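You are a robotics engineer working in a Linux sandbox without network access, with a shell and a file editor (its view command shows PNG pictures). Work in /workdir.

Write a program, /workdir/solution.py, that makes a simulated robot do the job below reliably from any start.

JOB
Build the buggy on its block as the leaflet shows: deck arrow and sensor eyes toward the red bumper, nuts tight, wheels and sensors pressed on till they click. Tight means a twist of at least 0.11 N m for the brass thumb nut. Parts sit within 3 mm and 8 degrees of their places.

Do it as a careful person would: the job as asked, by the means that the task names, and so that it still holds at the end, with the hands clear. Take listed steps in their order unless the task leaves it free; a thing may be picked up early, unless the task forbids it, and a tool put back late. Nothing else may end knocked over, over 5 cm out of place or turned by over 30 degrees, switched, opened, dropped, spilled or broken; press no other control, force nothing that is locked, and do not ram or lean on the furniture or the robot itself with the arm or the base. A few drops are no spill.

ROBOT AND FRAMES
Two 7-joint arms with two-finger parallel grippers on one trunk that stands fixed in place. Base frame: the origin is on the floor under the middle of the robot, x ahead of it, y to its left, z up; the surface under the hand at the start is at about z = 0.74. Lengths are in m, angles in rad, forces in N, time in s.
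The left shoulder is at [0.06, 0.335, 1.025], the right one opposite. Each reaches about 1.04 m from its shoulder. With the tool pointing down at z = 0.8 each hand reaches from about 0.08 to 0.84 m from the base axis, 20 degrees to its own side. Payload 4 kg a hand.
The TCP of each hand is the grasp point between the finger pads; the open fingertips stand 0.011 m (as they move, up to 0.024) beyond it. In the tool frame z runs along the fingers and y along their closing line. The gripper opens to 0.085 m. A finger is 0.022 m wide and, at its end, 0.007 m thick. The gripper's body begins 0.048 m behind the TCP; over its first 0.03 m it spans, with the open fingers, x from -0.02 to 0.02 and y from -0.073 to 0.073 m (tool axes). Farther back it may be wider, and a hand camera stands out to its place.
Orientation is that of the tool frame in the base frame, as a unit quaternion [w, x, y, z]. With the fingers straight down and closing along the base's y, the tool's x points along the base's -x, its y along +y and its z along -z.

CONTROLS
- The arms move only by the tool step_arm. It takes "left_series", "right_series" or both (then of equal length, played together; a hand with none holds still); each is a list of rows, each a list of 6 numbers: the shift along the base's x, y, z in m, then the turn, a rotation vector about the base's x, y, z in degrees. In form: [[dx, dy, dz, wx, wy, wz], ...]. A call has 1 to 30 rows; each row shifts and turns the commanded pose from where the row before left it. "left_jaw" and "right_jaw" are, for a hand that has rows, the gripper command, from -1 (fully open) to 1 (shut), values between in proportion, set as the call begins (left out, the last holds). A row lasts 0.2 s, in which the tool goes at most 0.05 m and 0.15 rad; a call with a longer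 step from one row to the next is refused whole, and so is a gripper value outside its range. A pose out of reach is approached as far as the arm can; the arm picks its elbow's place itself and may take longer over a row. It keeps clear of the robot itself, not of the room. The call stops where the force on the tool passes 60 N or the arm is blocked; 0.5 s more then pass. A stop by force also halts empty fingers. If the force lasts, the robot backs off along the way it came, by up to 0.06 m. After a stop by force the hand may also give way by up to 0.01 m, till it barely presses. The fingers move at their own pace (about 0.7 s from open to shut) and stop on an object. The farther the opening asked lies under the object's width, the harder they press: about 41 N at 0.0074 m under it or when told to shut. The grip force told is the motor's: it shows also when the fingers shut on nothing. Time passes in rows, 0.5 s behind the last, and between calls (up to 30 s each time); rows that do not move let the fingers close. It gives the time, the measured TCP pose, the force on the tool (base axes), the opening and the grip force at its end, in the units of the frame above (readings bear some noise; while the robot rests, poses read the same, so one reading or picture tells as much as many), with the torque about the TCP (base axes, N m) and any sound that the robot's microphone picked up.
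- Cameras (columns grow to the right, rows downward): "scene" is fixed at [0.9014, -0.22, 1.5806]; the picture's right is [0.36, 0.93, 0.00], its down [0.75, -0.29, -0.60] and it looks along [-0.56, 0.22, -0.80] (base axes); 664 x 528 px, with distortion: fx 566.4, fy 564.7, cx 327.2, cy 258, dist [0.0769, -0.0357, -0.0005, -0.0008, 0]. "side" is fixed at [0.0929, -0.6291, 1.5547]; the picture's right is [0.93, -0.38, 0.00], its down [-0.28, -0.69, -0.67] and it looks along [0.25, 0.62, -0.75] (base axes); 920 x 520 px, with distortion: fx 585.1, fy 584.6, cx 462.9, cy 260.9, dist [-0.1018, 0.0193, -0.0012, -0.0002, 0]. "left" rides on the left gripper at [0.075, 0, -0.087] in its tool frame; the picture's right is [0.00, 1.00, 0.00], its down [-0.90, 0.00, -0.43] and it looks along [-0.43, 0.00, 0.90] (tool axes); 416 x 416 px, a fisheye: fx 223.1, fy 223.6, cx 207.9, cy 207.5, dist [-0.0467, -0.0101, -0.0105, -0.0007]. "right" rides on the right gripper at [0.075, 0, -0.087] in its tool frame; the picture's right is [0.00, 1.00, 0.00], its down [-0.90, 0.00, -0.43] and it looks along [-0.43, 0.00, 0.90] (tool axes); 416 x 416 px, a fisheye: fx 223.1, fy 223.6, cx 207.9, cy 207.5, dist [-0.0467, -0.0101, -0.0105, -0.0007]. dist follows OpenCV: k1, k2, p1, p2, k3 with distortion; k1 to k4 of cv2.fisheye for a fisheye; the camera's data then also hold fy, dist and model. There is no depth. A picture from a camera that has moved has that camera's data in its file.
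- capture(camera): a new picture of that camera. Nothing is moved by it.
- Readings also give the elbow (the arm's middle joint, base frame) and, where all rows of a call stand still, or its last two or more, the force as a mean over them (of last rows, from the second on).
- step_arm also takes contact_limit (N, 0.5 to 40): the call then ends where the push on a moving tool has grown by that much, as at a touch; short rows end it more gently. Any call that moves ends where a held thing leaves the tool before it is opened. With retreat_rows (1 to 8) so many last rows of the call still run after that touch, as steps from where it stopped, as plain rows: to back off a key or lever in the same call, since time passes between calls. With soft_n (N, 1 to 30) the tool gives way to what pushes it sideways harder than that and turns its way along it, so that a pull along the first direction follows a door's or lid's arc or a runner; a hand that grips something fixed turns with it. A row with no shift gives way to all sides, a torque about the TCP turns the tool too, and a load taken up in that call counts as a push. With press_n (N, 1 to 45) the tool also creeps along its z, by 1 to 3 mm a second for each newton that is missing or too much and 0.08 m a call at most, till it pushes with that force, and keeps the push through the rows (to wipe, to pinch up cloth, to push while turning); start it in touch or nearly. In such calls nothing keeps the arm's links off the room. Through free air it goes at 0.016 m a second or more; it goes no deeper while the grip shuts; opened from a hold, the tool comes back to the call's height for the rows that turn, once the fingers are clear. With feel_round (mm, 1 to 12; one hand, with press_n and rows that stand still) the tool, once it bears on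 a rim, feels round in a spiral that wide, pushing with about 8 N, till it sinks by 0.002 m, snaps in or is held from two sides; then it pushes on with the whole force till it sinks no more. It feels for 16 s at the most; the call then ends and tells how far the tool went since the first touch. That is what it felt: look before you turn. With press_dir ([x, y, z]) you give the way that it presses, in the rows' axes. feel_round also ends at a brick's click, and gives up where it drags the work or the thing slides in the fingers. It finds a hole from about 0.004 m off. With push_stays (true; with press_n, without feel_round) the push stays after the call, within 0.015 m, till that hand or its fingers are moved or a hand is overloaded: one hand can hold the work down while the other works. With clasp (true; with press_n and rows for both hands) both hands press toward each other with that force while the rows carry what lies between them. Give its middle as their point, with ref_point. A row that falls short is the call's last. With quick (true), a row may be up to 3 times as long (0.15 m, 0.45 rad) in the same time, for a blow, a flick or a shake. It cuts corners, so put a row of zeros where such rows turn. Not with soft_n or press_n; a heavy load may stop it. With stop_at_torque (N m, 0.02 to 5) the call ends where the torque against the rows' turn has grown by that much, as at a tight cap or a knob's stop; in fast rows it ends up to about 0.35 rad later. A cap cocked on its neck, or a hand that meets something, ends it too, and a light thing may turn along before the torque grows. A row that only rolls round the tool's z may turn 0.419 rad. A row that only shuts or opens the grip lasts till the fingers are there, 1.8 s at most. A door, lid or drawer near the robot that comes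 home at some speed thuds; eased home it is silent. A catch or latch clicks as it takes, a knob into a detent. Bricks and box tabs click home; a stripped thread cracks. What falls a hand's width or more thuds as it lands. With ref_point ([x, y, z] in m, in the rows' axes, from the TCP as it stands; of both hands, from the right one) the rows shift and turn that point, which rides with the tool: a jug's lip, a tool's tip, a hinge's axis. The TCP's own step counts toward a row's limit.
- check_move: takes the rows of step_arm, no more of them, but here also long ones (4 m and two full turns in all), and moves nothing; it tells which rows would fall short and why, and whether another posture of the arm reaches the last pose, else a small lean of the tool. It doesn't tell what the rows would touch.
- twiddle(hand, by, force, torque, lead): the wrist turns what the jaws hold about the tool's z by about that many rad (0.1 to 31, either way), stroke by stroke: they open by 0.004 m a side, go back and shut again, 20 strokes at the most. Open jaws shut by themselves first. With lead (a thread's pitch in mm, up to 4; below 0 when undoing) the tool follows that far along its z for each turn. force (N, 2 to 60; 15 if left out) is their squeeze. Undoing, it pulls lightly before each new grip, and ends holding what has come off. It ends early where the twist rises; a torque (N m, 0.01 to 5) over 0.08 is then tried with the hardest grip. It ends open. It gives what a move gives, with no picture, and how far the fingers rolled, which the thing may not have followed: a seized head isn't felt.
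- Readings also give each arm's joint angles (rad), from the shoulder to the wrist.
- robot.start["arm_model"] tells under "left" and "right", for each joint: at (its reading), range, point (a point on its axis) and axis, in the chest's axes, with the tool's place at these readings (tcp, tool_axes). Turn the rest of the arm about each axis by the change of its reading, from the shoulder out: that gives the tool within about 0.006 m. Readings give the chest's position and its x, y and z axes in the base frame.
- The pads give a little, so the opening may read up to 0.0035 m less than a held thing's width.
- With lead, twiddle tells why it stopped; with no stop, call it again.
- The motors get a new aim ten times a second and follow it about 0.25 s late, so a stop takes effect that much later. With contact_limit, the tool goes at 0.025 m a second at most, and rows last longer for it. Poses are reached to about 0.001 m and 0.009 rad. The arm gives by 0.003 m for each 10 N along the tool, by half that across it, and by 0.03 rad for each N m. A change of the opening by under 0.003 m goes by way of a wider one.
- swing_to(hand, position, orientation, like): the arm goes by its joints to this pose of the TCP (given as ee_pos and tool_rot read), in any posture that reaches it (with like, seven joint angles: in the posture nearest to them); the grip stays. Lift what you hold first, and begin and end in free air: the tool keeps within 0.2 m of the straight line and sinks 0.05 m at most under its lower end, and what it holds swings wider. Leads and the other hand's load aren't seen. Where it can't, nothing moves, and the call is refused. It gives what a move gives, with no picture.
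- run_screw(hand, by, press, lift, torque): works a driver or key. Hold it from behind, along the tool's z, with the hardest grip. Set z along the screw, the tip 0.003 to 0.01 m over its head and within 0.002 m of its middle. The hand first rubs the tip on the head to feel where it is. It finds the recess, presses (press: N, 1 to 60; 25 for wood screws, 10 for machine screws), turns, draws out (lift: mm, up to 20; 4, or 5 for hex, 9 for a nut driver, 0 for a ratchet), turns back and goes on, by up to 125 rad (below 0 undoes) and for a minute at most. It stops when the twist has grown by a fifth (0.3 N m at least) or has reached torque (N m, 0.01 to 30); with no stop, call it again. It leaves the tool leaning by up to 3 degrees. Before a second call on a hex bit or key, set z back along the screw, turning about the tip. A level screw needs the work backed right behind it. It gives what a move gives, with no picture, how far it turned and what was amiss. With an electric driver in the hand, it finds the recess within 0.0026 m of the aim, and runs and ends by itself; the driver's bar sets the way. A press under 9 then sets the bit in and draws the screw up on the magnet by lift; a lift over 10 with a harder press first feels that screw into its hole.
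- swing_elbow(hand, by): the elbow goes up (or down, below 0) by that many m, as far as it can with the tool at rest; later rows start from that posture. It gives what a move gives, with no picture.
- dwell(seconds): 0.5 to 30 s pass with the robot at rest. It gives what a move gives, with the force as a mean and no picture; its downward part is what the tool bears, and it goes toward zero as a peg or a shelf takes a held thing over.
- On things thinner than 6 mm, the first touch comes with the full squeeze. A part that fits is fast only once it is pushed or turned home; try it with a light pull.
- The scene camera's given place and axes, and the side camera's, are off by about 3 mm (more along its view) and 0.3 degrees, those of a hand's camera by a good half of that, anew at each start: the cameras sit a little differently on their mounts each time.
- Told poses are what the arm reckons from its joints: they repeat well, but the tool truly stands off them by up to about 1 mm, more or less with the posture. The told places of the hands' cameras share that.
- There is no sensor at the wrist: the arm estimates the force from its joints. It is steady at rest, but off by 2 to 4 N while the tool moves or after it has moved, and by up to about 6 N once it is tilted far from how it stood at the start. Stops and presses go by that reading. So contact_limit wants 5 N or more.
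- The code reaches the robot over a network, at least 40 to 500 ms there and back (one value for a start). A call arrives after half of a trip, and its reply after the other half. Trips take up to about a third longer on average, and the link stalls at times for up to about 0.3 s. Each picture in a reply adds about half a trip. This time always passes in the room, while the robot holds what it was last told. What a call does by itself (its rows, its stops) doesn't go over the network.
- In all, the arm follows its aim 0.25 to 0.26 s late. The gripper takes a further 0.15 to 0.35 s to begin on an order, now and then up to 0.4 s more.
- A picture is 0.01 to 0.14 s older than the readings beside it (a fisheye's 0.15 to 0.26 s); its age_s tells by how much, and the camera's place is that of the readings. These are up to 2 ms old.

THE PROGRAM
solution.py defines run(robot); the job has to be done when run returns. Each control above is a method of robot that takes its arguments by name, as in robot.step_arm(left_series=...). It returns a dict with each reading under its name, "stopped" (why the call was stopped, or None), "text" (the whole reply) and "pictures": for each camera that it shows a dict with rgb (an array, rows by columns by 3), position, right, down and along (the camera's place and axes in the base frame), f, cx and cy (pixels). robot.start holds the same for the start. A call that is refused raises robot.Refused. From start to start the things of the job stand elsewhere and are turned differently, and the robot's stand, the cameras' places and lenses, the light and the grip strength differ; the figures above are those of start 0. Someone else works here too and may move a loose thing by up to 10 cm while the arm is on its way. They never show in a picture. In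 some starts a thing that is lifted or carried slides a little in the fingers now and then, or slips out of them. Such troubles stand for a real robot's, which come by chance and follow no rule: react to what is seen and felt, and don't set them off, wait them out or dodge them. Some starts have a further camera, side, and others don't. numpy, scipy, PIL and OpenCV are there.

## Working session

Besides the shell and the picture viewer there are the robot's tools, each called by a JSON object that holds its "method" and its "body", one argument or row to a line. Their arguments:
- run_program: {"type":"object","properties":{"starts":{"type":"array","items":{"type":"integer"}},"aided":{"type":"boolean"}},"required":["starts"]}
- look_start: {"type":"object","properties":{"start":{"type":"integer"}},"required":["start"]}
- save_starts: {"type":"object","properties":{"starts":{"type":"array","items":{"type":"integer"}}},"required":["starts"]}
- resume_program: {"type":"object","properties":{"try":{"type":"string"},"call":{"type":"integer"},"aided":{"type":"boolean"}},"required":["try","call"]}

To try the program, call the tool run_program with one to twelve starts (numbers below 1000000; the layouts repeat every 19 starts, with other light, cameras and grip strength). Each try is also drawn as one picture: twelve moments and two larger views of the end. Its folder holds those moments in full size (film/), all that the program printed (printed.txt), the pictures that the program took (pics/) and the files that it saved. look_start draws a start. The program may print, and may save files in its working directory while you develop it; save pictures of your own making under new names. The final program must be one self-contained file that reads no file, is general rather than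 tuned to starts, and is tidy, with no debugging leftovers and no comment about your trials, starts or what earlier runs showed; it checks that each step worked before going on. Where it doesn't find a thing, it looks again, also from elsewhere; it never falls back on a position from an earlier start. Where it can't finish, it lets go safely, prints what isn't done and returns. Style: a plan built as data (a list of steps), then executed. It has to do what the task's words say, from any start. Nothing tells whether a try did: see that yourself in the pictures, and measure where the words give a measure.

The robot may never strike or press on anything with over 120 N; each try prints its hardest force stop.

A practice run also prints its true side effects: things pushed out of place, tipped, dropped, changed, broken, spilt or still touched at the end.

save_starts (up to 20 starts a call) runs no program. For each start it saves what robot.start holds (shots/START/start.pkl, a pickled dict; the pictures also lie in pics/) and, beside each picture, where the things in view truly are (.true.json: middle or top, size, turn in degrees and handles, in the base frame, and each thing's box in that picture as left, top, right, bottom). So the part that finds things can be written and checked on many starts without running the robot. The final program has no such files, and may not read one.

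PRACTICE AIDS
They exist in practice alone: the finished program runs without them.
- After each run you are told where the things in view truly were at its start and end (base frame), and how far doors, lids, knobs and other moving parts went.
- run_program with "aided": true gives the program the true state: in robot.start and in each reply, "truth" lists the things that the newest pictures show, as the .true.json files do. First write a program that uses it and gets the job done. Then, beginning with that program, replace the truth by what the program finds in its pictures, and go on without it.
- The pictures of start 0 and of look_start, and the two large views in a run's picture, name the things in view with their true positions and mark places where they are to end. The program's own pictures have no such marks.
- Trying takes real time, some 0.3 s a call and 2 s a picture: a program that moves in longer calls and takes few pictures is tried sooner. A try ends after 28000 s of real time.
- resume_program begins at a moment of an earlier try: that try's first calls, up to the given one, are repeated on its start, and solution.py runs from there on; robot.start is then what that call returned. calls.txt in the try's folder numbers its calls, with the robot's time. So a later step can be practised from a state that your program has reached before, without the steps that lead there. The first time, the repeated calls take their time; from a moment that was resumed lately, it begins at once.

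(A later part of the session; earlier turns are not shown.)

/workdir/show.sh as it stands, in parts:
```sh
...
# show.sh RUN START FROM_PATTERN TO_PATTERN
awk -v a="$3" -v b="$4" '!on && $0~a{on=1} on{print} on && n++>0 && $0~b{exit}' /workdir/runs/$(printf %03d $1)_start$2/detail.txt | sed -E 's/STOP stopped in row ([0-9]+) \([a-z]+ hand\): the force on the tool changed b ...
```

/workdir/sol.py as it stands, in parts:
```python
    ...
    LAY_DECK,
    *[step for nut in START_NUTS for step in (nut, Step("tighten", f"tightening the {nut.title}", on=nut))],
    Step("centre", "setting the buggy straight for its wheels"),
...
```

{"method": "run_program", "body": {
  "starts": [0,1,2,3,4,5,6,7,8,11,13,14],
  "aided": true
}}

```text
start 0: the program ran to its end; ended at 1506 s after 539 calls; force stops 0; side effects: wj wheel0 is still touched; wj deck is still touched; picture: runs/015_start0/film.png
truly, at the start (base frame, m): purple drive battery middle [0.343, 0.095, 0.757], turned -138.0 degrees; yellow gear motor middle [0.361, 0.209, 0.759], turned 90.0 degrees; white deck spacer middle [0.279, -0.005, 0.759], turned 147.0 degrees; yellow gear motor middle [0.429, 0.209, 0.759], turned 90.0 degrees; white deck spacer middle [0.231, -0.103, 0.759], turned 84.0 degrees; yellow gear motor middle [0.361, 0.315, 0.759], turned -90.0 degrees; white deck spacer middle [0.508, -0.073, 0.759], turned 5.0 degrees; yellow gear motor middle [0.429, 0.315, 0.759], turned -90.0 degrees; white deck spacer middle [0.402, 0.155, 0.759], turned -139.0 degrees; orange buggy deck middle [0.39, -0.202, 0.776], turned -90.0 degrees; white-rimmed road wheel middle [0.512, 0.216, 0.778], turned -90.0 degrees; white-rimmed road wheel middle [0.512, 0.311, 0.778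], turned -90.0 degrees; white-rimmed road wheel middle [0.512, -0.154, 0.778], turned -90.0 degrees; white-rimmed road wheel middle [0.512, -0.249, 0.778], turned -90.0 degrees; brass thumb nut middle [0.597, -0.124, 0.745], turned 77.0 degrees; brass thumb nut middle [0.244, -0.305, 0.753], turned 5.0 degrees
truly, at the end (base frame, m): purple drive battery middle [0.441, 0.028, 0.784], turned -91.0 degrees; yellow gear motor middle [0.392, -0.01, 0.786], turned 89.0 degrees; white deck spacer middle [0.403, -0.056, 0.786], turned 119.0 degrees; yellow gear motor middle [0.487, -0.012, 0.786], turned 90.0 degrees; white deck spacer middle [0.406, 0.116, 0.786], turned 67.0 degrees; white deck spacer middle [0.475, -0.058, 0.786], turned -39.0 degrees; yellow gear motor middle [0.489, 0.068, 0.786], turned -91.0 degrees; white deck spacer middle [0.478, 0.114, 0.786], turned 174.0 degrees; orange buggy deck middle [0.441, 0.029, 0.812], turned -91.0 degrees; white-rimmed road wheel middle [0.509, 0.089, 0.787], turned 89.0 degrees; white-rimmed road wheel middle [0.512, 0.311, 0.778], turned -90.0 degrees; white-rimmed road wheel middle [0.507, -0.033, 0.786], turned 90.0 degrees; white-rimmed road wheel middle [0.371, -0.031, 0.786], turned -91.0 degrees; brass thumb nut middle [0.475, -0.058, 0.806], turned 48.0 degrees; brass thumb nut middle [0.406, 0.115, 0.806], turned 69.0 degrees; brass thumb nut middle [0.478, 0.114, 0.806], turned 115.0 degrees
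wall 50
front right spacer: the spacer isn't where it was
rear right nut: the left arm can't get there
rear right nut: the left arm can't get there
wall 4085
~~~~~^^^^^^^^^^^^^
  File "solution.py", line 1971, in f
    if time.time() > T0 + LIMIT: raise KeyError('out of real time')
                                 ^^^^^^^^^^^^^^^^^^^^^^^^^^^^^^^^^^
KeyError: 'out of real time'

During handling of the above exception, another exception occurred:

Traceback (most recent call last):
  File "solution.py", line 2054, in run
    try: main(B)
         ~~~~^^^
  File "solution.py", line 2074, in main
    B.stand_back(); print('Not done: %d' % len(B.to_do) if B.to_do else 'The buggy is built.')
    ~~~~~~~~~~~~^^
  File "solution.py", line 1801, in stand_back
    self.park(hand)
    ~~~~~~~~~^^^^^^
  File "solution.py", line 1477, in park
    arrived = hand.move((shifted(hand.aim, Z * max(0, 0.96 - hand.aim[2, 3])), FAST), (goal, FAST))
  File "solution.py", line 869, in move
    arrived = self.play(self.rows(self.route(waypoints)) + [STILL] * rest, opening, **options)
  File "solution.py", line 856, in play
    self.call("step_arm", **{self.name + "_series": rows[first:first + 30]}, **options)
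    ~~~~~~~~~^^^^^^^^^^^^^^^^^^^^^^^^^^^^^^^^^^^^^^^^^^^^^^^^^^^^^^^^^^^^^^^^^^^^^^^^^^
  File "solution.py", line 843, in call
    self.reading = getattr(self.robot, control)(**arguments)
                   ~~~~~~~~~~~~~~~~~~~~~~~~~~~~^^^^^^^^^^^^^
  File "solution.py", line 1971, in f
    if time.time() > T0 + LIMIT: raise KeyError('out of real time')
                                 ^^^^^^^^^^^^^^^^^^^^^^^^^^^^^^^^^^
KeyError: 'out of real time'

calls 542 t 1506 cpu 115

start 1: the program did not end by itself; ended at 108 s after 76 calls; force stops 0; side effects: none; picture: runs/015_start1/film.png
truly, at the start (base frame, m): purple drive battery middle [0.343, 0.265, 0.757], turned 12.0 degrees; yellow gear motor middle [0.461, 0.159, 0.759], turned 90.0 degrees; white deck spacer middle [0.702, 0.095, 0.751], turned -22.0 degrees; yellow gear motor middle [0.528, 0.159, 0.759], turned 90.0 degrees; white deck spacer middle [0.536, 0.348, 0.751], turned 76.0 degrees; yellow gear motor middle [0.461, 0.264, 0.759], turned -90.0 degrees; white deck spacer middle [0.651, 0.079, 0.759], turned -32.0 degrees; yellow gear motor middle [0.528, 0.264, 0.759], turned -90.0 degrees; white deck spacer middle [0.312, 0.008, 0.751], turned -28.0 degrees; orange buggy deck middle [0.49, -0.252, 0.776], turned -90.0 degrees; white-rimmed road wheel middle [0.611, 0.166, 0.778], turned -90.0 degrees; white-rimmed road wheel middle [0.611, 0.261, 0.778], turned -90.0 degrees; white-rimmed road wheel middle [0.611, -0.204, 0.778], turned -90.0 degrees; white-rimmed road wheel middle [0.611, -0.299, 0.778], turned -90.0 degrees; brass thumb nut middle [0.349, 0.186, 0.753], turned 153.0 degrees; brass thumb nut middle [0.447, -0.029, 0.753], turned -84.0 degrees
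truly, at the end (base frame, m): purple drive battery middle [0.343, 0.265, 0.757], turned 12.0 degrees; yellow gear motor middle [0.461, 0.159, 0.759], turned 90.0 degrees; white deck spacer middle [0.702, 0.095, 0.751], turned -22.0 degrees; yellow gear motor middle [0.528, 0.159, 0.759], turned 90.0 degrees; white deck spacer middle [0.536, 0.348, 0.751], turned 76.0 degrees; yellow gear motor middle [0.461, 0.264, 0.759], turned -90.0 degrees; white deck spacer middle [0.651, 0.079, 0.759], turned -32.0 degrees; yellow gear motor middle [0.528, 0.264, 0.759], turned -90.0 degrees; white deck spacer middle [0.312, 0.008, 0.751], turned -28.0 degrees; orange buggy deck middle [0.49, -0.252, 0.776], turned -90.0 degrees; white-rimmed road wheel middle [0.611, 0.166, 0.778], turned -90.0 degrees; white-rimmed road wheel middle [0.611, 0.261, 0.778], turned -90.0 degrees; white-rimmed road wheel middle [0.611, -0.204, 0.778], turned -90.0 degrees; white-rimmed road wheel middle [0.611, -0.299, 0.778], turned -90.0 degrees; brass thumb nut middle [0.349, 0.186, 0.753], turned 153.0 degrees; brass thumb nut middle [0.447, -0.029, 0.753], turned -84.0 degrees
wall 51

start 2: the program ran to its end; ended at 2292 s after 1113 calls; force stops 0; side effects: none; picture: runs/015_start2/film.png
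truly, at the start (base frame, m): purple drive battery middle [0.364, 0.297, 0.754], turned -97.0 degrees; yellow gear motor middle [0.461, 0.109, 0.759], turned 90.0 degrees; white deck spacer middle [0.317, 0.163, 0.751], turned 91.0 degrees; yellow gear motor middle [0.529, 0.109, 0.759], turned 90.0 degrees; white deck spacer middle [0.311, -0.145, 0.751], turned -10.0 degrees; yellow gear motor middle [0.461, 0.215, 0.759], turned -90.0 degrees; white deck spacer middle [0.674, -0.253, 0.751], turned -85.0 degrees; yellow gear motor middle [0.529, 0.214, 0.759], turned -90.0 degrees; white deck spacer middle [0.305, -0.331, 0.751], turned -14.0 degrees; orange buggy deck middle [0.49, -0.302, 0.776], turned -90.0 degrees; white-rimmed road wheel middle [0.612, 0.116, 0.778], turned -90.0 degrees; white-rimmed road wheel middle [0.612, 0.211, 0.778], turned -90.0 degrees; white-rimmed road wheel middle [0.612, -0.254, 0.778], turned -90.0 degrees; white-rimmed road wheel middle [0.612, -0.349, 0.778], turned -90.0 degrees; brass thumb nut middle [0.461, -0.063, 0.753], turned -41.0 degrees; brass thumb nut middle [0.674, -0.101, 0.748], turned -70.0 degrees
truly, at the end (base frame, m): purple drive battery middle [0.536, -0.07, 0.784], turned 90.0 degrees; yellow gear motor middle [0.488, -0.11, 0.786], turned 90.0 degrees; white deck spacer middle [0.571, 0.016, 0.786], turned 0.0 degrees; yellow gear motor middle [0.583, -0.11, 0.786], turned 90.0 degrees; white deck spacer middle [0.5, -0.156, 0.786], turned 66.0 degrees; yellow gear motor middle [0.488, -0.03, 0.786], turned -90.0 degrees; white deck spacer middle [0.571, -0.156, 0.786], turned -38.0 degrees; yellow gear motor middle [0.583, -0.03, 0.786], turned -89.0 degrees; white deck spacer middle [0.305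, -0.331, 0.751], turned -14.0 degrees; orange buggy deck middle [0.49, -0.302, 0.776], turned -90.0 degrees; white-rimmed road wheel middle [0.612, 0.116, 0.778], turned -90.0 degrees; white-rimmed road wheel middle [0.612, 0.211, 0.778], turned -90.0 degrees; white-rimmed road wheel middle [0.612, -0.254, 0.778], turned -90.0 degrees; white-rimmed road wheel middle [0.612, -0.349, 0.778], turned -90.0 degrees; brass thumb nut middle [0.461, -0.063, 0.753], turned -41.0 degrees; brass thumb nut middle [0.674, -0.101, 0.748], turned -70.0 degrees
sn't where it was
rear right spacer: the spacer isn't where it was
SKIP rear right spacer
check before the deck goes on: the rear right spacer isn't in its place
rear right spacer: the spacer isn't where it was
rear right spacer: the spacer isn't where it was
rear right spacer: the spacer isn't where it was
rear right spacer: the spacer isn't where it was
SKIP rear right spacer
check before the deck goes on: the rear right spacer isn't in its place
rear right spacer: the spacer isn't where it was
rear right spacer: the spacer isn't where it was
rear right spacer: the spacer isn't where it was
rear right spacer: the spacer isn't where it was
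SKIP rear right spacer
check before the deck goes on: the rear right spacer isn't in its place
rear right spacer: the spacer isn't where it was
rear right spacer: the spacer isn't where it was
rear right spacer: the spacer isn't where it was
rear right spacer: the spacer isn't where it was
SKIP rear right spacer
wall 4083
~~~~~^^^^^^^^^^^^^
  File "solution.py", line 1971, in f
    if time.time() > T0 + LIMIT: raise KeyError('out of real time')
                                 ^^^^^^^^^^^^^^^^^^^^^^^^^^^^^^^^^^
KeyError: 'out of real time'

During handling of the above exception, another exception occurred:

Traceback (most recent call last):
  File "solution.py", line 2054, in run
    try: main(B)
         ~~~~^^^
  File "solution.py", line 2074, in main
    B.stand_back(); print('Not done: %d' % len(B.to_do) if B.to_do else 'The buggy is built.')
    ~~~~~~~~~~~~^^
  File "solution.py", line 1801, in stand_back
    self.park(hand)
    ~~~~~~~~~^^^^^^
  File "solution.py", line 1477, in park
    arrived = hand.move((shifted(hand.aim, Z * max(0, 0.96 - hand.aim[2, 3])), FAST), (goal, FAST))
  File "solution.py", line 869, in move
    arrived = self.play(self.rows(self.route(waypoints)) + [STILL] * rest, opening, **options)
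  File "solution.py", line 856, in play
    self.call("step_arm", **{self.name + "_series": rows[first:first + 30]}, **options)
    ~~~~~~~~~^^^^^^^^^^^^^^^^^^^^^^^^^^^^^^^^^^^^^^^^^^^^^^^^^^^^^^^^^^^^^^^^^^^^^^^^^^
  File "solution.py", line 843, in call
    self.reading = getattr(self.robot, control)(**arguments)
                   ~~~~~~~~~~~~~~~~~~~~~~~~~~~~^^^^^^^^^^^^^
  File "solution.py", line 1971, in f
    if time.time() > T0 + LIMIT: raise KeyError('out of real time')
                                 ^^^^^^^^^^^^^^^^^^^^^^^^^^^^^^^^^^
KeyError: 'out of real time'

calls 1115 t 2283 cpu 303

start 3: the program ran to its end; ended at 1551 s after 531 calls; force stops 0; side effects: none; picture: runs/015_start3/film.png
truly, at the start (base frame, m): purple drive battery middle [0.45, 0.022, 0.757], turned -42.0 degrees; yellow gear motor middle [0.461, 0.11, 0.759], turned 90.0 degrees; white deck spacer middle [0.689, 0.106, 0.751], turned -77.0 degrees; yellow gear motor middle [0.528, 0.11, 0.759], turned 90.0 degrees; white deck spacer middle [0.355, -0.182, 0.759], turned -109.0 degrees; yellow gear motor middle [0.461, 0.215, 0.759], turned -90.0 degrees; white deck spacer middle [0.316, -0.207, 0.751], turned 116.0 degrees; yellow gear motor middle [0.528, 0.215, 0.759], turned -90.0 degrees; white deck spacer middle [0.357, -0.351, 0.759], turned 50.0 degrees; orange buggy deck middle [0.49, -0.302, 0.776], turned -90.0 degrees; white-rimmed road wheel middle [0.611, 0.117, 0.778], turned -90.0 degrees; white-rimmed road wheel middle [0.611, 0.212, 0.778], turned -90.0 degrees; white-rimmed road wheel middle [0.612, -0.253, 0.778], turned -90.0 degrees; white-rimmed road wheel middle [0.612, -0.348, 0.778], turned -90.0 degrees; brass thumb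 nut middle [0.416, -0.4, 0.753], turned 87.0 degrees; brass thumb nut middle [0.37, -0.006, 0.753], turned -165.0 degrees
truly, at the end (base frame, m): purple drive battery middle [0.541, -0.076, 0.784], turned 89.0 degrees; yellow gear motor middle [0.493, -0.114, 0.786], turned 88.0 degrees; white deck spacer middle [0.579, 0.009, 0.786], turned -139.0 degrees; yellow gear motor middle [0.588, -0.116, 0.786], turned 90.0 degrees; white deck spacer middle [0.576, -0.162, 0.786], turned -62.0 degrees; yellow gear motor middle [0.495, -0.035, 0.786], turned -91.0 degrees; white deck spacer middle [0.504, -0.161, 0.786], turned -158.0 degrees; yellow gear motor middle [0.59, -0.037, 0.786], turned -92.0 degrees; white deck spacer middle [0.508, 0.011, 0.786], turned -11.0 degrees; orange buggy deck middle [0.542, -0.076, 0.812], turned -91.0 degrees; white-rimmed road wheel middle [0.612, 0.116, 0.778], turned -90.0 degrees; white-rimmed road wheel middle [0.612, 0.211, 0.778], turned -90.0 degrees; white-rimmed road wheel middle [0.608, -0.138, 0.786], turned 88.0 degrees; white-rimmed road wheel middle [0.472, -0.135, 0.786], turned -92.0 degrees; brass thumb nut middle [0.579, 0.01, 0.806], turned 125.0 degrees; brass thumb nut middle [0.503, -0.161, 0.806], turned -176.0 degrees
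wall 51
wall 4087
~~~~~^^^^^^^^^^^^^
  File "solution.py", line 1971, in f
    if time.time() > T0 + LIMIT: raise KeyError('out of real time')
                                 ^^^^^^^^^^^^^^^^^^^^^^^^^^^^^^^^^^
KeyError: 'out of real time'

During handling of the above exception, another exception occurred:

Traceback (most recent call last):
  File "solution.py", line 2054, in run
    try: main(B)
         ~~~~^^^
  File "solution.py", line 2074, in main
    B.stand_back(); print('Not done: %d' % len(B.to_do) if B.to_do else 'The buggy is built.')
    ~~~~~~~~~~~~^^
  File "solution.py", line 1801, in stand_back
    self.park(hand)
    ~~~~~~~~~^^^^^^
  File "solution.py", line 1477, in park
    arrived = hand.move((shifted(hand.aim, Z * max(0, 0.96 - hand.aim[2, 3])), FAST), (goal, FAST))
  File "solution.py", line 869, in move
    arrived = self.play(self.rows(self.route(waypoints)) + [STILL] * rest, opening, **options)
  File "solution.py", line 856, in play
    self.call("step_arm", **{self.name + "_series": rows[first:first + 30]}, **options)
    ~~~~~~~~~^^^^^^^^^^^^^^^^^^^^^^^^^^^^^^^^^^^^^^^^^^^^^^^^^^^^^^^^^^^^^^^^^^^^^^^^^^
  File "solution.py", line 843, in call
    self.reading = getattr(self.robot, control)(**arguments)
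                   ~~~~~~~~~~~~~~~~~~~~~~~~~~~~^^^^^^^^^^^^^
  File "solution.py", line 1971, in f
    if time.time() > T0 + LIMIT: raise KeyError('out of real time')
                                 ^^^^^^^^^^^^^^^^^^^^^^^^^^^^^^^^^^
KeyError: 'out of real time'

calls 533 t 1550 cpu 128

start 4: the program ran to its end; ended at 1735 s after 588 calls; force stops 0; side effects: wj deck is still touched; picture: runs/015_start4/film.png
truly, at the start (base frame, m): purple drive battery middle [0.357, 0.275, 0.757], turned 103.0 degrees; yellow gear motor middle [0.461, 0.16, 0.759], turned 90.0 degrees; white deck spacer middle [0.297, 0.005, 0.751], turned -66.0 degrees; yellow gear motor middle [0.529, 0.16, 0.759], turned 90.0 degrees; white deck spacer middle [0.358, -0.031, 0.759], turned 93.0 degrees; yellow gear motor middle [0.461, 0.265, 0.759], turned -90.0 degrees; white deck spacer middle [0.337, -0.221, 0.759], turned 123.0 degrees; yellow gear motor middle [0.529, 0.265, 0.759], turned -90.0 degrees; white deck spacer middle [0.357, 0.108, 0.759], turned -3.0 degrees; orange buggy deck middle [0.49, -0.252, 0.776], turned -90.0 degrees; white-rimmed road wheel middle [0.612, 0.166, 0.778], turned -90.0 degrees; white-rimmed road wheel middle [0.612, 0.261, 0.778], turned -90.0 degrees; white-rimmed road wheel middle [0.612, -0.204, 0.778], turned -90.0 degrees; white-rimmed road wheel middle [0.612, -0.299, 0.778], turned -90.0 degrees; brass thumb nut middle [0.297, 0.179, 0.745], turned 65.0 degrees; brass thumb nut middle [0.567, 0.13, 0.753], turned 15.0 degrees
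truly, at the end (base frame, m): purple drive battery middle [0.535, -0.021, 0.784], turned 90.0 degrees; yellow gear motor middle [0.486, -0.061, 0.786], turned 90.0 degrees; white deck spacer middle [0.499, 0.065, 0.786], turned -125.0 degrees; yellow gear motor middle [0.581, -0.062, 0.786], turned 90.0 degrees; white deck spacer middle [0.57, -0.108, 0.786], turned 134.0 degrees; yellow gear motor middle [0.487, 0.019, 0.786], turned -90.0 degrees; white deck spacer middle [0.498, -0.107, 0.786], turned -178.0 degrees; yellow gear motor middle [0.582, 0.018, 0.786], turned -90.0 degrees; white deck spacer middle [0.571, 0.065, 0.786], turned -67.0 degrees; orange buggy deck middle [0.535, -0.022, 0.812], turned -90.0 degrees; white-rimmed road wheel middle [0.466, -0.082, 0.786], turned -91.0 degrees; white-rimmed road wheel middle [0.612, 0.261, 0.778], turned -90.0 degrees; white-rimmed road wheel middle [0.673, -0.133, 0.759], turned -39.0 degrees; white-rimmed road wheel middle [0.602, -0.083, 0.786], turned 90.0 degrees; brass thumb nut middle [0.499, 0.065, 0.806], turned 59.0 degrees; brass thumb nut middle [0.498, -0.107, 0.806], turned -30.0 degrees
wall 87
front left wheel: the wheel slipped out of the fingers
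wall 4100
~~~~~^^^^^^^^^^^^^
  File "solution.py", line 1971, in f
    if time.time() > T0 + LIMIT: raise KeyError('out of real time')
                                 ^^^^^^^^^^^^^^^^^^^^^^^^^^^^^^^^^^
KeyError: 'out of real time'

During handling of the above exception, another exception occurred:

Traceback (most recent call last):
  File "solution.py", line 2054, in run
    try: main(B)
         ~~~~^^^
  File "solution.py", line 2074, in main
    B.stand_back(); print('Not done: %d' % len(B.to_do) if B.to_do else 'The buggy is built.')
    ~~~~~~~~~~~~^^
  File "solution.py", line 1801, in stand_back
    self.park(hand)
    ~~~~~~~~~^^^^^^
  File "solution.py", line 1477, in park
    arrived = hand.move((shifted(hand.aim, Z * max(0, 0.96 - hand.aim[2, 3])), FAST), (goal, FAST))
  File "solution.py", line 869, in move
    arrived = self.play(self.rows(self.route(waypoints)) + [STILL] * rest, opening, **options)
  File "solution.py", line 856, in play
    self.call("step_arm", **{self.name + "_series": rows[first:first + 30]}, **options)
    ~~~~~~~~~^^^^^^^^^^^^^^^^^^^^^^^^^^^^^^^^^^^^^^^^^^^^^^^^^^^^^^^^^^^^^^^^^^^^^^^^^^
  File "solution.py", line 843, in call
    self.reading = getattr(self.robot, control)(**arguments)
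                   ~~~~~~~~~~~~~~~~~~~~~~~~~~~~^^^^^^^^^^^^^
  File "solution.py", line 1971, in f
    if time.time() > T0 + LIMIT: raise KeyError('out of real time')
                                 ^^^^^^^^^^^^^^^^^^^^^^^^^^^^^^^^^^
KeyError: 'out of real time'

calls 590 t 1735 cpu 124

start 5: the program ran to its end; ended at 2326 s after 1150 calls; force stops 0; side effects: none; picture: runs/015_start5/film.png
truly, at the start (base frame, m): purple drive battery middle [0.41, 0.335, 0.749], turned -83.0 degrees; yellow gear motor middle [0.461, 0.11, 0.759], turned 90.0 degrees; white deck spacer middle [0.445, -0.007, 0.759], turned 6.0 degrees; yellow gear motor middle [0.528, 0.11, 0.759], turned 90.0 degrees; white deck spacer middle [0.313, -0.173, 0.746], turned 87.0 degrees; yellow gear motor middle [0.461, 0.215, 0.759], turned -90.0 degrees; white deck spacer middle [0.313, -0.025, 0.751], turned 60.0 degrees; yellow gear motor middle [0.528, 0.215, 0.759], turned -90.0 degrees; white deck spacer middle [0.42, 0.096, 0.759], turned -165.0 degrees; orange buggy deck middle [0.49, -0.302, 0.776], turned -90.0 degrees; white-rimmed road wheel middle [0.611, 0.117, 0.778], turned -90.0 degrees; white-rimmed road wheel middle [0.611, 0.212, 0.778], turned -90.0 degrees; white-rimmed road wheel middle [0.612, -0.253, 0.778], turned -90.0 degrees; white-rimmed road wheel middle [0.612, -0.348, 0.778], turned -90.0 degrees; brass thumb nut middle [0.368, -0.242, 0.753], turned 65.0 degrees; brass thumb nut middle [0.362, -0.351, 0.753], turned 1.0 degrees
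truly, at the end (base frame, m): purple drive battery middle [0.535, -0.07, 0.784], turned 90.0 degrees; yellow gear motor middle [0.488, -0.11, 0.786], turned 90.0 degrees; white deck spacer middle [0.571, -0.156, 0.786], turned 67.0 degrees; yellow gear motor middle [0.582, -0.11, 0.786], turned 90.0 degrees; white deck spacer middle [0.301, -0.18, 0.751], turned 172.0 degrees; yellow gear motor middle [0.487, -0.03, 0.786], turned -90.0 degrees; white deck spacer middle [0.499, -0.156, 0.786], turned 151.0 degrees; yellow gear motor middle [0.583, -0.03, 0.786], turned -90.0 degrees; white deck spacer middle [0.571, 0.016, 0.786], turned -109.0 degrees; orange buggy deck middle [0.49, -0.302, 0.776], turned -90.0 degrees; white-rimmed road wheel middle [0.611, 0.117, 0.778], turned -90.0 degrees; white-rimmed road wheel middle [0.611, 0.212, 0.778], turned -90.0 degrees; white-rimmed road wheel middle [0.612, -0.253, 0.778], turned -90.0 degrees; white-rimmed road wheel middle [0.612, -0.348, 0.778], turned -90.0 degrees; brass thumb nut middle [0.368, -0.242, 0.753], turned 65.0 degrees; brass thumb nut middle [0.362, -0.351, 0.753], turned 1.0 degrees
rear right spacer
check before the deck goes on: the rear right spacer isn't in its place
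rear right spacer: the spacer isn't where it was
rear right spacer: the spacer isn't where it was
rear right spacer: the spacer isn't where it was
rear right spacer: the spacer isn't where it was
SKIP rear right spacer
check before the deck goes on: the rear right spacer isn't in its place
rear right spacer: the spacer isn't where it was
rear right spacer: the spacer isn't where it was
rear right spacer: the spacer isn't where it was
rear right spacer: the spacer isn't where it was
SKIP rear right spacer
check before the deck goes on: the rear right spacer isn't in its place
rear right spacer: the spacer isn't where it was
rear right spacer: the spacer isn't where it was
rear right spacer: the spacer isn't where it was
rear right spacer: the spacer isn't where it was
SKIP rear right spacer
check before the deck goes on: the rear right spacer isn't in its place
wall 4082
^^^^^^^^^^^^^^^^^^
  File "solution.py", line 1971, in f
    if time.time() > T0 + LIMIT: raise KeyError('out of real time')
                                 ^^^^^^^^^^^^^^^^^^^^^^^^^^^^^^^^^^
KeyError: 'out of real time'

During handling of the above exception, another exception occurred:

Traceback (most recent call last):
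  File "solution.py", line 2054, in run
    try: main(B)
         ~~~~^^^
  File "solution.py", line 2074, in main
    B.stand_back(); print('Not done: %d' % len(B.to_do) if B.to_do else 'The buggy is built.')
    ~~~~~~~~~~~~^^
  File "solution.py", line 1801, in stand_back
    self.park(hand)
    ~~~~~~~~~^^^^^^
  File "solution.py", line 1477, in park
    arrived = hand.move((shifted(hand.aim, Z * max(0, 0.96 - hand.aim[2, 3])), FAST), (goal, FAST))
  File "solution.py", line 869, in move
    arrived = self.play(self.rows(self.route(waypoints)) + [STILL] * rest, opening, **options)
  File "solution.py", line 856, in play
    self.call("step_arm", **{self.name + "_series": rows[first:first + 30]}, **options)
    ~~~~~~~~~^^^^^^^^^^^^^^^^^^^^^^^^^^^^^^^^^^^^^^^^^^^^^^^^^^^^^^^^^^^^^^^^^^^^^^^^^^
  File "solution.py", line 843, in call
    self.reading = getattr(self.robot, control)(**arguments)
                   ~~~~~~~~~~~~~~~~~~~~~~~~~~~~^^^^^^^^^^^^^
  File "solution.py", line 1971, in f
    if time.time() > T0 + LIMIT: raise KeyError('out of real time')
                                 ^^^^^^^^^^^^^^^^^^^^^^^^^^^^^^^^^^
KeyError: 'out of real time'

calls 1152 t 2326 cpu 306

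start 6: the simulator could not run this start; take another

start 7: the simulator could not run this start; take another

start 8: the program ran to its end; ended at 1492 s after 567 calls; force stops 0; side effects: none; picture: runs/015_start8/film.png
truly, at the start (base frame, m): purple drive battery middle [0.331, 0.233, 0.757], turned -170.0 degrees; yellow gear motor middle [0.411, 0.11, 0.759], turned 90.0 degrees; white deck spacer middle [0.566, -0.011, 0.759], turned -25.0 degrees; yellow gear motor middle [0.479, 0.11, 0.759], turned 90.0 degrees; white deck spacer middle [0.597, 0.05, 0.759], turned 43.0 degrees; yellow gear motor middle [0.411, 0.215, 0.759], turned -90.0 degrees; white deck spacer middle [0.366, 0.007, 0.759], turned 143.0 degrees; yellow gear motor middle [0.479, 0.215, 0.759], turned -90.0 degrees; white deck spacer middle [0.357, 0.14, 0.759], turned 130.0 degrees; orange buggy deck middle [0.44, -0.302, 0.776], turned -90.0 degrees; white-rimmed road wheel middle [0.562, 0.116, 0.778], turned -90.0 degrees; white-rimmed road wheel middle [0.562, 0.211, 0.778], turned -90.0 degrees; white-rimmed road wheel middle [0.562, -0.254, 0.778], turned -90.0 degrees; white-rimmed road wheel middle [0.562, -0.349, 0.778], turned -90.0 degrees; brass thumb nut middle [0.365, -0.297, 0.753], turned -19.0 degrees; brass thumb nut middle [0.327, -0.379, 0.753], turned -114.0 degrees
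truly, at the end (base frame, m): purple drive battery middle [0.486, -0.071, 0.784], turned 91.0 degrees; yellow gear motor middle [0.438, -0.11, 0.786], turned 91.0 degrees; white deck spacer middle [0.524, -0.155, 0.786], turned 54.0 degrees; yellow gear motor middle [0.534, -0.11, 0.786], turned 91.0 degrees; white deck spacer middle [0.521, 0.016, 0.786], turned -18.0 degrees; yellow gear motor middle [0.438, -0.031, 0.786], turned -89.0 degrees; white deck spacer middle [0.451, -0.157, 0.786], turned -168.0 degrees; yellow gear motor middle [0.533, -0.029, 0.786], turned -88.0 degrees; white deck spacer middle [0.449, 0.016, 0.786], turned 25.0 degrees; orange buggy deck middle [0.486, -0.07, 0.812], turned -89.0 degrees; white-rimmed road wheel middle [0.553, -0.007, 0.786], turned 92.0 degrees; white-rimmed road wheel middle [0.562, 0.211, 0.778], turned -90.0 degrees; white-rimmed road wheel middle [0.554, -0.131, 0.786], turned 90.0 degrees; white-rimmed road wheel middle [0.419, -0.132, 0.786], turned -89.0 degrees; brass thumb nut middle [0.451, -0.157, 0.806], turned 3.0 degrees; brass thumb nut middle [0.449, 0.015, 0.806], turned 2.0 degrees
wall 86
rear left motor: the motor isn't where it was
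wall 4090
~~~~~^^^^^^^^^^^^^
  File "solution.py", line 1971, in f
    if time.time() > T0 + LIMIT: raise KeyError('out of real time')
                                 ^^^^^^^^^^^^^^^^^^^^^^^^^^^^^^^^^^
KeyError: 'out of real time'

During handling of the above exception, another exception occurred:

Traceback (most recent call last):
  File "solution.py", line 2054, in run
    try: main(B)
         ~~~~^^^
  File "solution.py", line 2074, in main
    B.stand_back(); print('Not done: %d' % len(B.to_do) if B.to_do else 'The buggy is built.')
    ~~~~~~~~~~~~^^
  File "solution.py", line 1801, in stand_back
    self.park(hand)
    ~~~~~~~~~^^^^^^
  File "solution.py", line 1477, in park
    arrived = hand.move((shifted(hand.aim, Z * max(0, 0.96 - hand.aim[2, 3])), FAST), (goal, FAST))
  File "solution.py", line 869, in move
    arrived = self.play(self.rows(self.route(waypoints)) + [STILL] * rest, opening, **options)
  File "solution.py", line 856, in play
    self.call("step_arm", **{self.name + "_series": rows[first:first + 30]}, **options)
    ~~~~~~~~~^^^^^^^^^^^^^^^^^^^^^^^^^^^^^^^^^^^^^^^^^^^^^^^^^^^^^^^^^^^^^^^^^^^^^^^^^^
  File "solution.py", line 843, in call
    self.reading = getattr(self.robot, control)(**arguments)
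                   ~~~~~~~~~~~~~~~~~~~~~~~~~~~~^^^^^^^^^^^^^
  File "solution.py", line 1971, in f
    if time.time() > T0 + LIMIT: raise KeyError('out of real time')
                                 ^^^^^^^^^^^^^^^^^^^^^^^^^^^^^^^^^^
KeyError: 'out of real time'

calls 569 t 1492 cpu 133

start 11: the program ran to its end; ended at 1461 s after 538 calls; force stops 0; side effects: wj wheel2 is still touched; wj deck is still touched; picture: runs/015_start11/film.png
truly, at the start (base frame, m): purple drive battery middle [0.295, 0.298, 0.749], turned -64.0 degrees; yellow gear motor middle [0.361, 0.06, 0.759], turned 90.0 degrees; white deck spacer middle [0.49, 0.215, 0.759], turned -105.0 degrees; yellow gear motor middle [0.428, 0.06, 0.759], turned 90.0 degrees; white deck spacer middle [0.592, -0.023, 0.751], turned -156.0 degrees; yellow gear motor middle [0.361, 0.165, 0.759], turned -90.0 degrees; white deck spacer middle [0.205, 0.097, 0.751], turned -126.0 degrees; yellow gear motor middle [0.428, 0.165, 0.759], turned -90.0 degrees; white deck spacer middle [0.377, 0.004, 0.759], turned 77.0 degrees; orange buggy deck middle [0.39, -0.352, 0.776], turned -90.0 degrees; white-rimmed road wheel middle [0.511, 0.067, 0.778], turned -90.0 degrees; white-rimmed road wheel middle [0.511, 0.162, 0.778], turned -90.0 degrees; white-rimmed road wheel middle [0.512, -0.303, 0.778], turned -90.0 degrees; white-rimmed road wheel middle [0.512, -0.398, 0.778], turned -90.0 degrees; brass thumb nut middle [0.234, -0.282, 0.753], turned -5.0 degrees; brass thumb nut middle [0.36, -0.073, 0.753], turned -91.0 degrees
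truly, at the end (base frame, m): purple drive battery middle [0.435, -0.122, 0.784], turned -91.0 degrees; yellow gear motor middle [0.388, -0.162, 0.786], turned 90.0 degrees; white deck spacer middle [0.474, -0.037, 0.786], turned -164.0 degrees; yellow gear motor middle [0.483, -0.162, 0.786], turned 90.0 degrees; white deck spacer middle [0.472, -0.209, 0.786], turned -95.0 degrees; yellow gear motor middle [0.389, -0.081, 0.786], turned -91.0 degrees; white deck spacer middle [0.402, -0.036, 0.786], turned -172.0 degrees; yellow gear motor middle [0.484, -0.082, 0.786], turned -91.0 degrees; white deck spacer middle [0.399, -0.208, 0.786], turned 109.0 degrees; orange buggy deck middle [0.436, -0.122, 0.812], turned -91.0 degrees; white-rimmed road wheel middle [0.512, 0.066, 0.778], turned -90.0 degrees; white-rimmed road wheel middle [0.512, 0.161, 0.778], turned -90.0 degrees; white-rimmed road wheel middle [0.519, -0.183, 0.787], turned 93.0 degrees; white-rimmed road wheel middle [0.512, -0.399, 0.778], turned -90.0 degrees; brass thumb nut middle [0.473, -0.036, 0.806], turned 12.0 degrees; brass thumb nut middle [0.399, -0.207, 0.806], turned -95.0 degrees
wall 127
front left motor: the motor slipped out of the fingers
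rear right nut: the left arm can't get there
rear right nut: no hand can bring a nut to its place
rear right nut: no hand can bring a nut to its place
rear right nut: no hand can bring a nut to its place
SKIP rear right nut
wall 4092
olution.py", line 843, in call
    self.reading = getattr(self.robot, control)(**arguments)
                   ~~~~~~~~~~~~~~~~~~~~~~~~~~~~^^^^^^^^^^^^^
  File "solution.py", line 1971, in f
    if time.time() > T0 + LIMIT: raise KeyError('out of real time')
                                 ^^^^^^^^^^^^^^^^^^^^^^^^^^^^^^^^^^
KeyError: 'out of real time'

During handling of the above exception, another exception occurred:

Traceback (most recent call last):
  File "solution.py", line 2054, in run
    try: main(B)
         ~~~~^^^
  File "solution.py", line 2074, in main
    B.stand_back(); print('Not done: %d' % len(B.to_do) if B.to_do else 'The buggy is built.')
    ~~~~~~~~~~~~^^
  File "solution.py", line 1796, in stand_back
    self.set_down(hand, plan_set_down(self.bench, hand, self.origin))
    ~~~~~~~~~~~~~^^^^^^^^^^^^^^^^^^^^^^^^^^^^^^^^^^^^^^^^^^^^^^^^^^^^
  File "solution.py", line 1628, in set_down
    self.travel(hand, shifted(tool, 20 * MM * Z), rest=1)
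    ~~~~~~~~~~~^^^^^^^^^^^^^^^^^^^^^^^^^^^^^^^^^^^^^^^^^^
  File "solution.py", line 1467, in travel
    if not hand.can_follow(*goals):
           ~~~~~~~~~~~~~~~^^^^^^^^
  File "solution.py", line 836, in can_follow
    reply = self.robot.check_move(**{self.name + "_series": self.rows([poses[i] for i in picks])})
  File "solution.py", line 1971, in f
    if time.time() > T0 + LIMIT: raise KeyError('out of real time')
                                 ^^^^^^^^^^^^^^^^^^^^^^^^^^^^^^^^^^
KeyError: 'out of real time'

calls 541 t 1461 cpu 533

start 13: the program ran to its end; ended at 1578 s after 550 calls; force stops 0; side effects: wj wheel0 is still touched; picture: runs/015_start13/film.png
truly, at the start (base frame, m): purple drive battery middle [0.291, 0.235, 0.755], turned -83.0 degrees; yellow gear motor middle [0.411, 0.06, 0.759], turned 90.0 degrees; white deck spacer middle [0.297, -0.303, 0.759], turned -147.0 degrees; yellow gear motor middle [0.478, 0.06, 0.759], turned 90.0 degrees; white deck spacer middle [0.353, 0.216, 0.759], turned -89.0 degrees; yellow gear motor middle [0.411, 0.165, 0.759], turned -90.0 degrees; white deck spacer middle [0.349, -0.062, 0.759], turned -84.0 degrees; yellow gear motor middle [0.478, 0.165, 0.759], turned -90.0 degrees; white deck spacer middle [0.279, -0.184, 0.759], turned 143.0 degrees; orange buggy deck middle [0.44, -0.352, 0.776], turned -90.0 degrees; white-rimmed road wheel middle [0.561, 0.067, 0.778], turned -90.0 degrees; white-rimmed road wheel middle [0.561, 0.162, 0.778], turned -90.0 degrees; white-rimmed road wheel middle [0.562, -0.303, 0.778], turned -90.0 degrees; white-rimmed road wheel middle [0.562, -0.398, 0.778], turned -90.0 degrees; brass thumb nut middle [0.248, 0.168, 0.745],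 turned -46.0 degrees; brass thumb nut middle [0.262, -0.023, 0.745], turned 72.0 degrees
truly, at the end (base frame, m): purple drive battery middle [0.486, -0.121, 0.784], turned 90.0 degrees; yellow gear motor middle [0.437, -0.161, 0.786], turned 90.0 degrees; white deck spacer middle [0.449, -0.036, 0.786], turned -86.0 degrees; yellow gear motor middle [0.533, -0.161, 0.786], turned 91.0 degrees; white deck spacer middle [0.522, -0.036, 0.786], turned 23.0 degrees; yellow gear motor middle [0.438, -0.08, 0.786], turned -90.0 degrees; white deck spacer middle [0.521, -0.208, 0.786], turned 28.0 degrees; yellow gear motor middle [0.533, -0.081, 0.786], turned -90.0 degrees; white deck spacer middle [0.449, -0.207, 0.786], turned -157.0 degrees; orange buggy deck middle [0.486, -0.122, 0.812], turned -90.0 degrees; white-rimmed road wheel middle [0.562, 0.067, 0.779], turned -90.0 degrees; white-rimmed road wheel middle [0.562, 0.161, 0.778], turned -90.0 degrees; white-rimmed road wheel middle [0.553, -0.182, 0.786], turned 90.0 degrees; white-rimmed road wheel middle [0.417, -0.182, 0.786], turned -91.0 degrees; brass thumb nut middle [0.521, -0.035, 0.806], turned -72.0 degrees; brass thumb nut middle [0.521, -0.207, 0.806], turned 71.0 degrees
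wall 51
wall 4080
olution.py", line 843, in call
    self.reading = getattr(self.robot, control)(**arguments)
                   ~~~~~~~~~~~~~~~~~~~~~~~~~~~~^^^^^^^^^^^^^
  File "solution.py", line 1971, in f
    if time.time() > T0 + LIMIT: raise KeyError('out of real time')
                                 ^^^^^^^^^^^^^^^^^^^^^^^^^^^^^^^^^^
KeyError: 'out of real time'

During handling of the above exception, another exception occurred:

Traceback (most recent call last):
  File "solution.py", line 2054, in run
    try: main(B)
         ~~~~^^^
  File "solution.py", line 2074, in main
    B.stand_back(); print('Not done: %d' % len(B.to_do) if B.to_do else 'The buggy is built.')
    ~~~~~~~~~~~~^^
  File "solution.py", line 1796, in stand_back
    self.set_down(hand, plan_set_down(self.bench, hand, self.origin))
    ~~~~~~~~~~~~~^^^^^^^^^^^^^^^^^^^^^^^^^^^^^^^^^^^^^^^^^^^^^^^^^^^^
  File "solution.py", line 1628, in set_down
    self.travel(hand, shifted(tool, 20 * MM * Z), rest=1)
    ~~~~~~~~~~~^^^^^^^^^^^^^^^^^^^^^^^^^^^^^^^^^^^^^^^^^^
  File "solution.py", line 1467, in travel
    if not hand.can_follow(*goals):
           ~~~~~~~~~~~~~~~^^^^^^^^
  File "solution.py", line 836, in can_follow
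    reply = self.robot.check_move(**{self.name + "_series": self.rows([poses[i] for i in picks])})
  File "solution.py", line 1971, in f
    if time.time() > T0 + LIMIT: raise KeyError('out of real time')
                                 ^^^^^^^^^^^^^^^^^^^^^^^^^^^^^^^^^^
KeyError: 'out of real time'

calls 552 t 1578 cpu 170

start 14: the simulator could not run this start; take another
```

```bash
cd /workdir; for s in 0 3 4 8 11 13; do echo "== $s"; grep -E '^(DONE)' runs/015_start$s/detail.txt | sed -E 's/DONE //; s/ TRUE.*//; s/(front|rear) (left|right) //; s/tightening the /T/; s/ t([0-9]+) *$/ \1/' | cut -c1-40 | awk '{printf "%s %s, ", $1, $NF} END {print ""}'; done; ls runs/015_start1 runs/015_start6; tail -3 runs/015_start1/calls.txt; cat runs/015_start1/printed.txt
```

```text
== 0
finding 264, battery 298, motor 334, motor 362, motor 390, motor 430, spacer 462, spacer 529, spacer 559, spacer 591, check 611, deck 677, nut 788, Tnut 833, nut 940, Tnut 985, nut 1098, Tnut 1142, nut 1266, Tnut 1302, setting wheel, wheel 1388, wheel 1450, 
== 3
finding 301, battery 346, motor 376, motor 406, motor 446, motor 486, spacer 525, spacer 561, spacer 601, spacer 652, check 671, deck 726, nut 841, Tnut 876, nut 995, Tnut 1031, nut 1160, Tnut 1205, nut 1355, Tnut 1400, setting wheel, wheel 1485, 
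== 4
finding 399, battery 434, motor 472, motor 501, motor 536, motor 565, spacer 603, spacer 637, spacer 675, spacer 707, check 728, deck 792, nut 881, Tnut 966, nut 1088, Tnut 1136, nut 1260, Tnut 1310, nut 1433, Tnut 1479, setting wheel, wheel 1658, wheel 1718, 
== 8
finding 243, battery 279, motor 317, motor 342, motor 408, motor 434, spacer 469, spacer 498, spacer 541, spacer 572, check 590, deck 650, nut 750, Tnut 810, nut 914, Tnut 949, nut 1067, Tnut 1117, nut 1233, Tnut 1278, setting wheel, wheel 1362, wheel 1418, wheel 1435, 
== 11
finding 258, battery 290, motor 442, motor 463, motor 497, motor 520, spacer 552, spacer 578, spacer 608, spacer 635, check 652, deck 708, nut 741, Tnut 921, nut 1029, Tnut 1076, nut 1189, Tnut 1233, setting wheel, 
== 13
finding 284, battery 352, motor 386, motor 414, motor 448, motor 475, spacer 514, spacer 562, spacer 602, spacer 638, check 658, deck 709, nut 829, Tnut 873, nut 990, Tnut 1034, nut 1150, Tnut 1200, nut 1360, Tnut 1404, setting wheel, wheel 1483, wheel 1538, wheel 1556, 
runs/015_start1:
calls.txt
film
film.png
pics
printed.txt
solution.py

runs/015_start6:
pics
printed.txt
solution.py
74 104.8 s check_move
75 107.3 s step_arm
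76 107.4 s capture
wall 51
```

```bash
cd /workdir && cat show.sh; ./show.sh 15 3 'STEP 14' 'STEP 16' | cut -c1-210
```

```text
#!/bin/bash
# show.sh RUN START FROM_PATTERN TO_PATTERN
awk -v a="$3" -v b="$4" '!on && $0~a{on=1} on{print} on && n++>0 && $0~b{exit}' /workdir/runs/$(printf %03d $1)_start$2/detail.txt | sed -E 's/STOP stopped in row ([0-9]+) \([a-z]+ hand\): the force on the tool changed by as much as was asked; the ?[a-z]*/TOUCH\1/; s/ step_ / /; s/\[ +/[/g; s/  +/ /g' | cut -c1-190
STEP 14 front right nut
 plan nut (369.9 -6.2 753.1) yaw -90.0 tilt 0.0 0.5s right cost 0.3 grip 0.0 m5 pick [369.9 -6.2 774.3] y-150 l[0. -0.] place [499.5 -153. 828.3] y-153 l[0. 0.]
 #352 t885 r n25 jaw=0.39 -> [370.2 -6.9 819.4] w25.5 F[-2.2 1. 1.3] 
 #353 look 79 pick<fetch<screw_on [370.2 -6.9 819.4] y-150 l[0. 0.]
 ? hover nut (369.5 -5.3 753.1) yaw -90.0 tilt 0.0 0.86
 #354 t888 r n2 -> [369.7 -5.4 804.2] w25.5 F[-0.1 1.3 1.7] 
 #355 t891 r n8 limit=8 -> [369.3 -5.1 774.2] w25.5 F[-0.6 1.5 0.3] 
 #356 t893 r n1 jaw=1.0 -> [369.4 -5. 774.6] w14.8 F[-0.7 0.7 1.4] 
 #357 t894 r n2 -> [369.1 -5.5 794.5] w14.8 F[-1.6 0.6 0.3] 
 #359 t898 r n10 -> [499.1 -152.6 847. ] w14.8 F[-1.3 2. 1. ] 
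STATE i14 call 359 t 898.5
 #360 look 80 take_aim<insert<screw_on [499.1 -152.6 847. ] y-153 l[-0. -0.]
 ? track 0.35 634
 buggy True [0.3 0.6 0. ] mm [0. 0. -0.] deg (539.6 -68.1 775.1) yaw -92.6 tilt 0.0 0.2s
 #361 t901 r n2 -> [500. -152.6 840.1] w14.8 F[-0.7 2.1 2. ] 
 #362 t903 r n1 -> [499.3 -151.9 835.7] w14.8 F[-1.8 2.4 1.9] 
 #363 t905 r n5 limit=6 -> [499.8 -152.5 832.2] w14.8 F[-1. 0.5 1.4] TOUCH5 
 inserted [0. -0.1 3.6] mm [0.1 0. -0. ] deg
 #364 t908 r n8 -> [500. -152.4 831.9] w14.4 F[-2.3 -0.2 -1. ] 
 #365 t914 r n18 jaw=0.49 -> [499.4 -152. 831.8] w21.5 F[-1.8 1.6 1.3] 
 #366 t920 r n17 jaw=0.7 -> [499.6 -151.7 831.4] w14.4 F[-2. -0.4 0.1] 
 #367 t926 r n18 jaw=0.49 -> [499.3 -152.1 831.3] w21.8 F[-0.6 1.1 0.9] 
 #368 t931 r n17 jaw=0.7 -> [499.8 -151.7 831.1] w14.4 F[-1.8 0.1 1.1] 
 #369 t937 r n18 jaw=0.49 -> [500.2 -152.4 830.6] w21.8 F[-0.7 1.1 0.5] 
 #370 t944 r n17 jaw=0.7 -> [500.2 -152.2 830.3] w14.4 F[-1.6 -1.6 2. ] 
 #371 t950 r n18 jaw=0.49 -> [500.1 -152. 830.6] w21.8 F[-1.4 2. -0.2] 
 #372 t955 r n17 jaw=0.7 -> [499.8 -151.3 830.3] w14.4 F[-0.2 -0.2 -0.4] 
 #373 t961 r n18 jaw=0.49 -> [499.5 -152.1 829.8] w21.8 F[-1.1 1.7 1. ] 
 #374 t968 r n17 jaw=0.7 -> [499.8 -152.3 829.5] w14.4 F[-0.4 3.8 -0.2] 
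 #375 t975 r n18 jaw=0.49 -> [499.4 -151.9 829.5] w21.8 F[0. 1.2 -0.8] 
 #376 t980 r n17 jaw=0.7 -> [499.9 -152.1 829.1] w14.4 F[-4.2 -2.2 0. ] 
 #377 t985 r n12 jaw=0.49 -> [499.7 -152.6 829.3] w21.8 F[-1.9 0.6 2.4] 
 #378 t990 r n11 jaw=0.7 -> [499.9 -152. 828.7] w14.4 F[-1.8 1.8 0.3] 
 #379 t993 r n1 jaw=0.5 -> [499.7 -151.9 829.1] w21.1 F[-1.9 -0.5 0.8] 
 #380 t995 r n6 -> [499.8 -152.1 873.9] w21.1 F[0.3 1.8 1.5] 
 #381 look 81 screw_on<build<main [499.8 -152.1 873.9] y68 l[0. 0.]
 ? track 0.39 466
 buggy True [-0.5 -1.8 0. ] mm [0. 0. 0.2] deg (539.2 -69.9 775.1) yaw -92.4 tilt 0.0 0.2s
 ? in place? front right nut [0.3 -0.5 -0.3] mm [-0.2 -0.1 0. ] deg 0.56
DONE front right nut t995 TRUE ss thumb nut [500. -154. 806.] off [0.4 0.3 -1.1] yaw 91.0 tilt 0
STATE s15 call 381 t 995.4
STEP 15 tightening the front right nut
 #382 t998 r n2 -> [499.7 -154.4 848.5] w21.1 F[-2.5 0.8 1.1] 
 #383 t1000 r n5 limit=8 -> [499.6 -154.2 828.7] w21.1 F[-0.8 0.8 1.1] 
 #384 t1029 twidd r n0 by=15 force=15 torque=0.18 lead=0.7 -> [498.9 -153.6 828.7] w22.6 F[-0.2 2.1 0.2] STOP the twist at the wrist rose to the torque asked for fingers rolled: 3.944 | stro
 #385 t1031 r n6 -> [498.9 -153.6 873.8] w22.6 F[-1.1 0.9 1. ] 
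 #386 look 82 tighten<build<main [498.9 -153.6 873.8] y25 l[-0. -1.]
 ? track 0.40 447
 buggy True [0.1 0.2 0. ] mm [0. 0. -0.6] deg (539.3 -69.7 775.1) yaw -93.0 tilt 0.0 0.2s
 ? in place? front right nut [0. -0.9 -0.2] mm [-0.2 -0. 0. ] deg 0.58
DONE tightening the front right nut t1031 
STATE s16 call 386 t 1031.2
STEP 16 rear left nut
```

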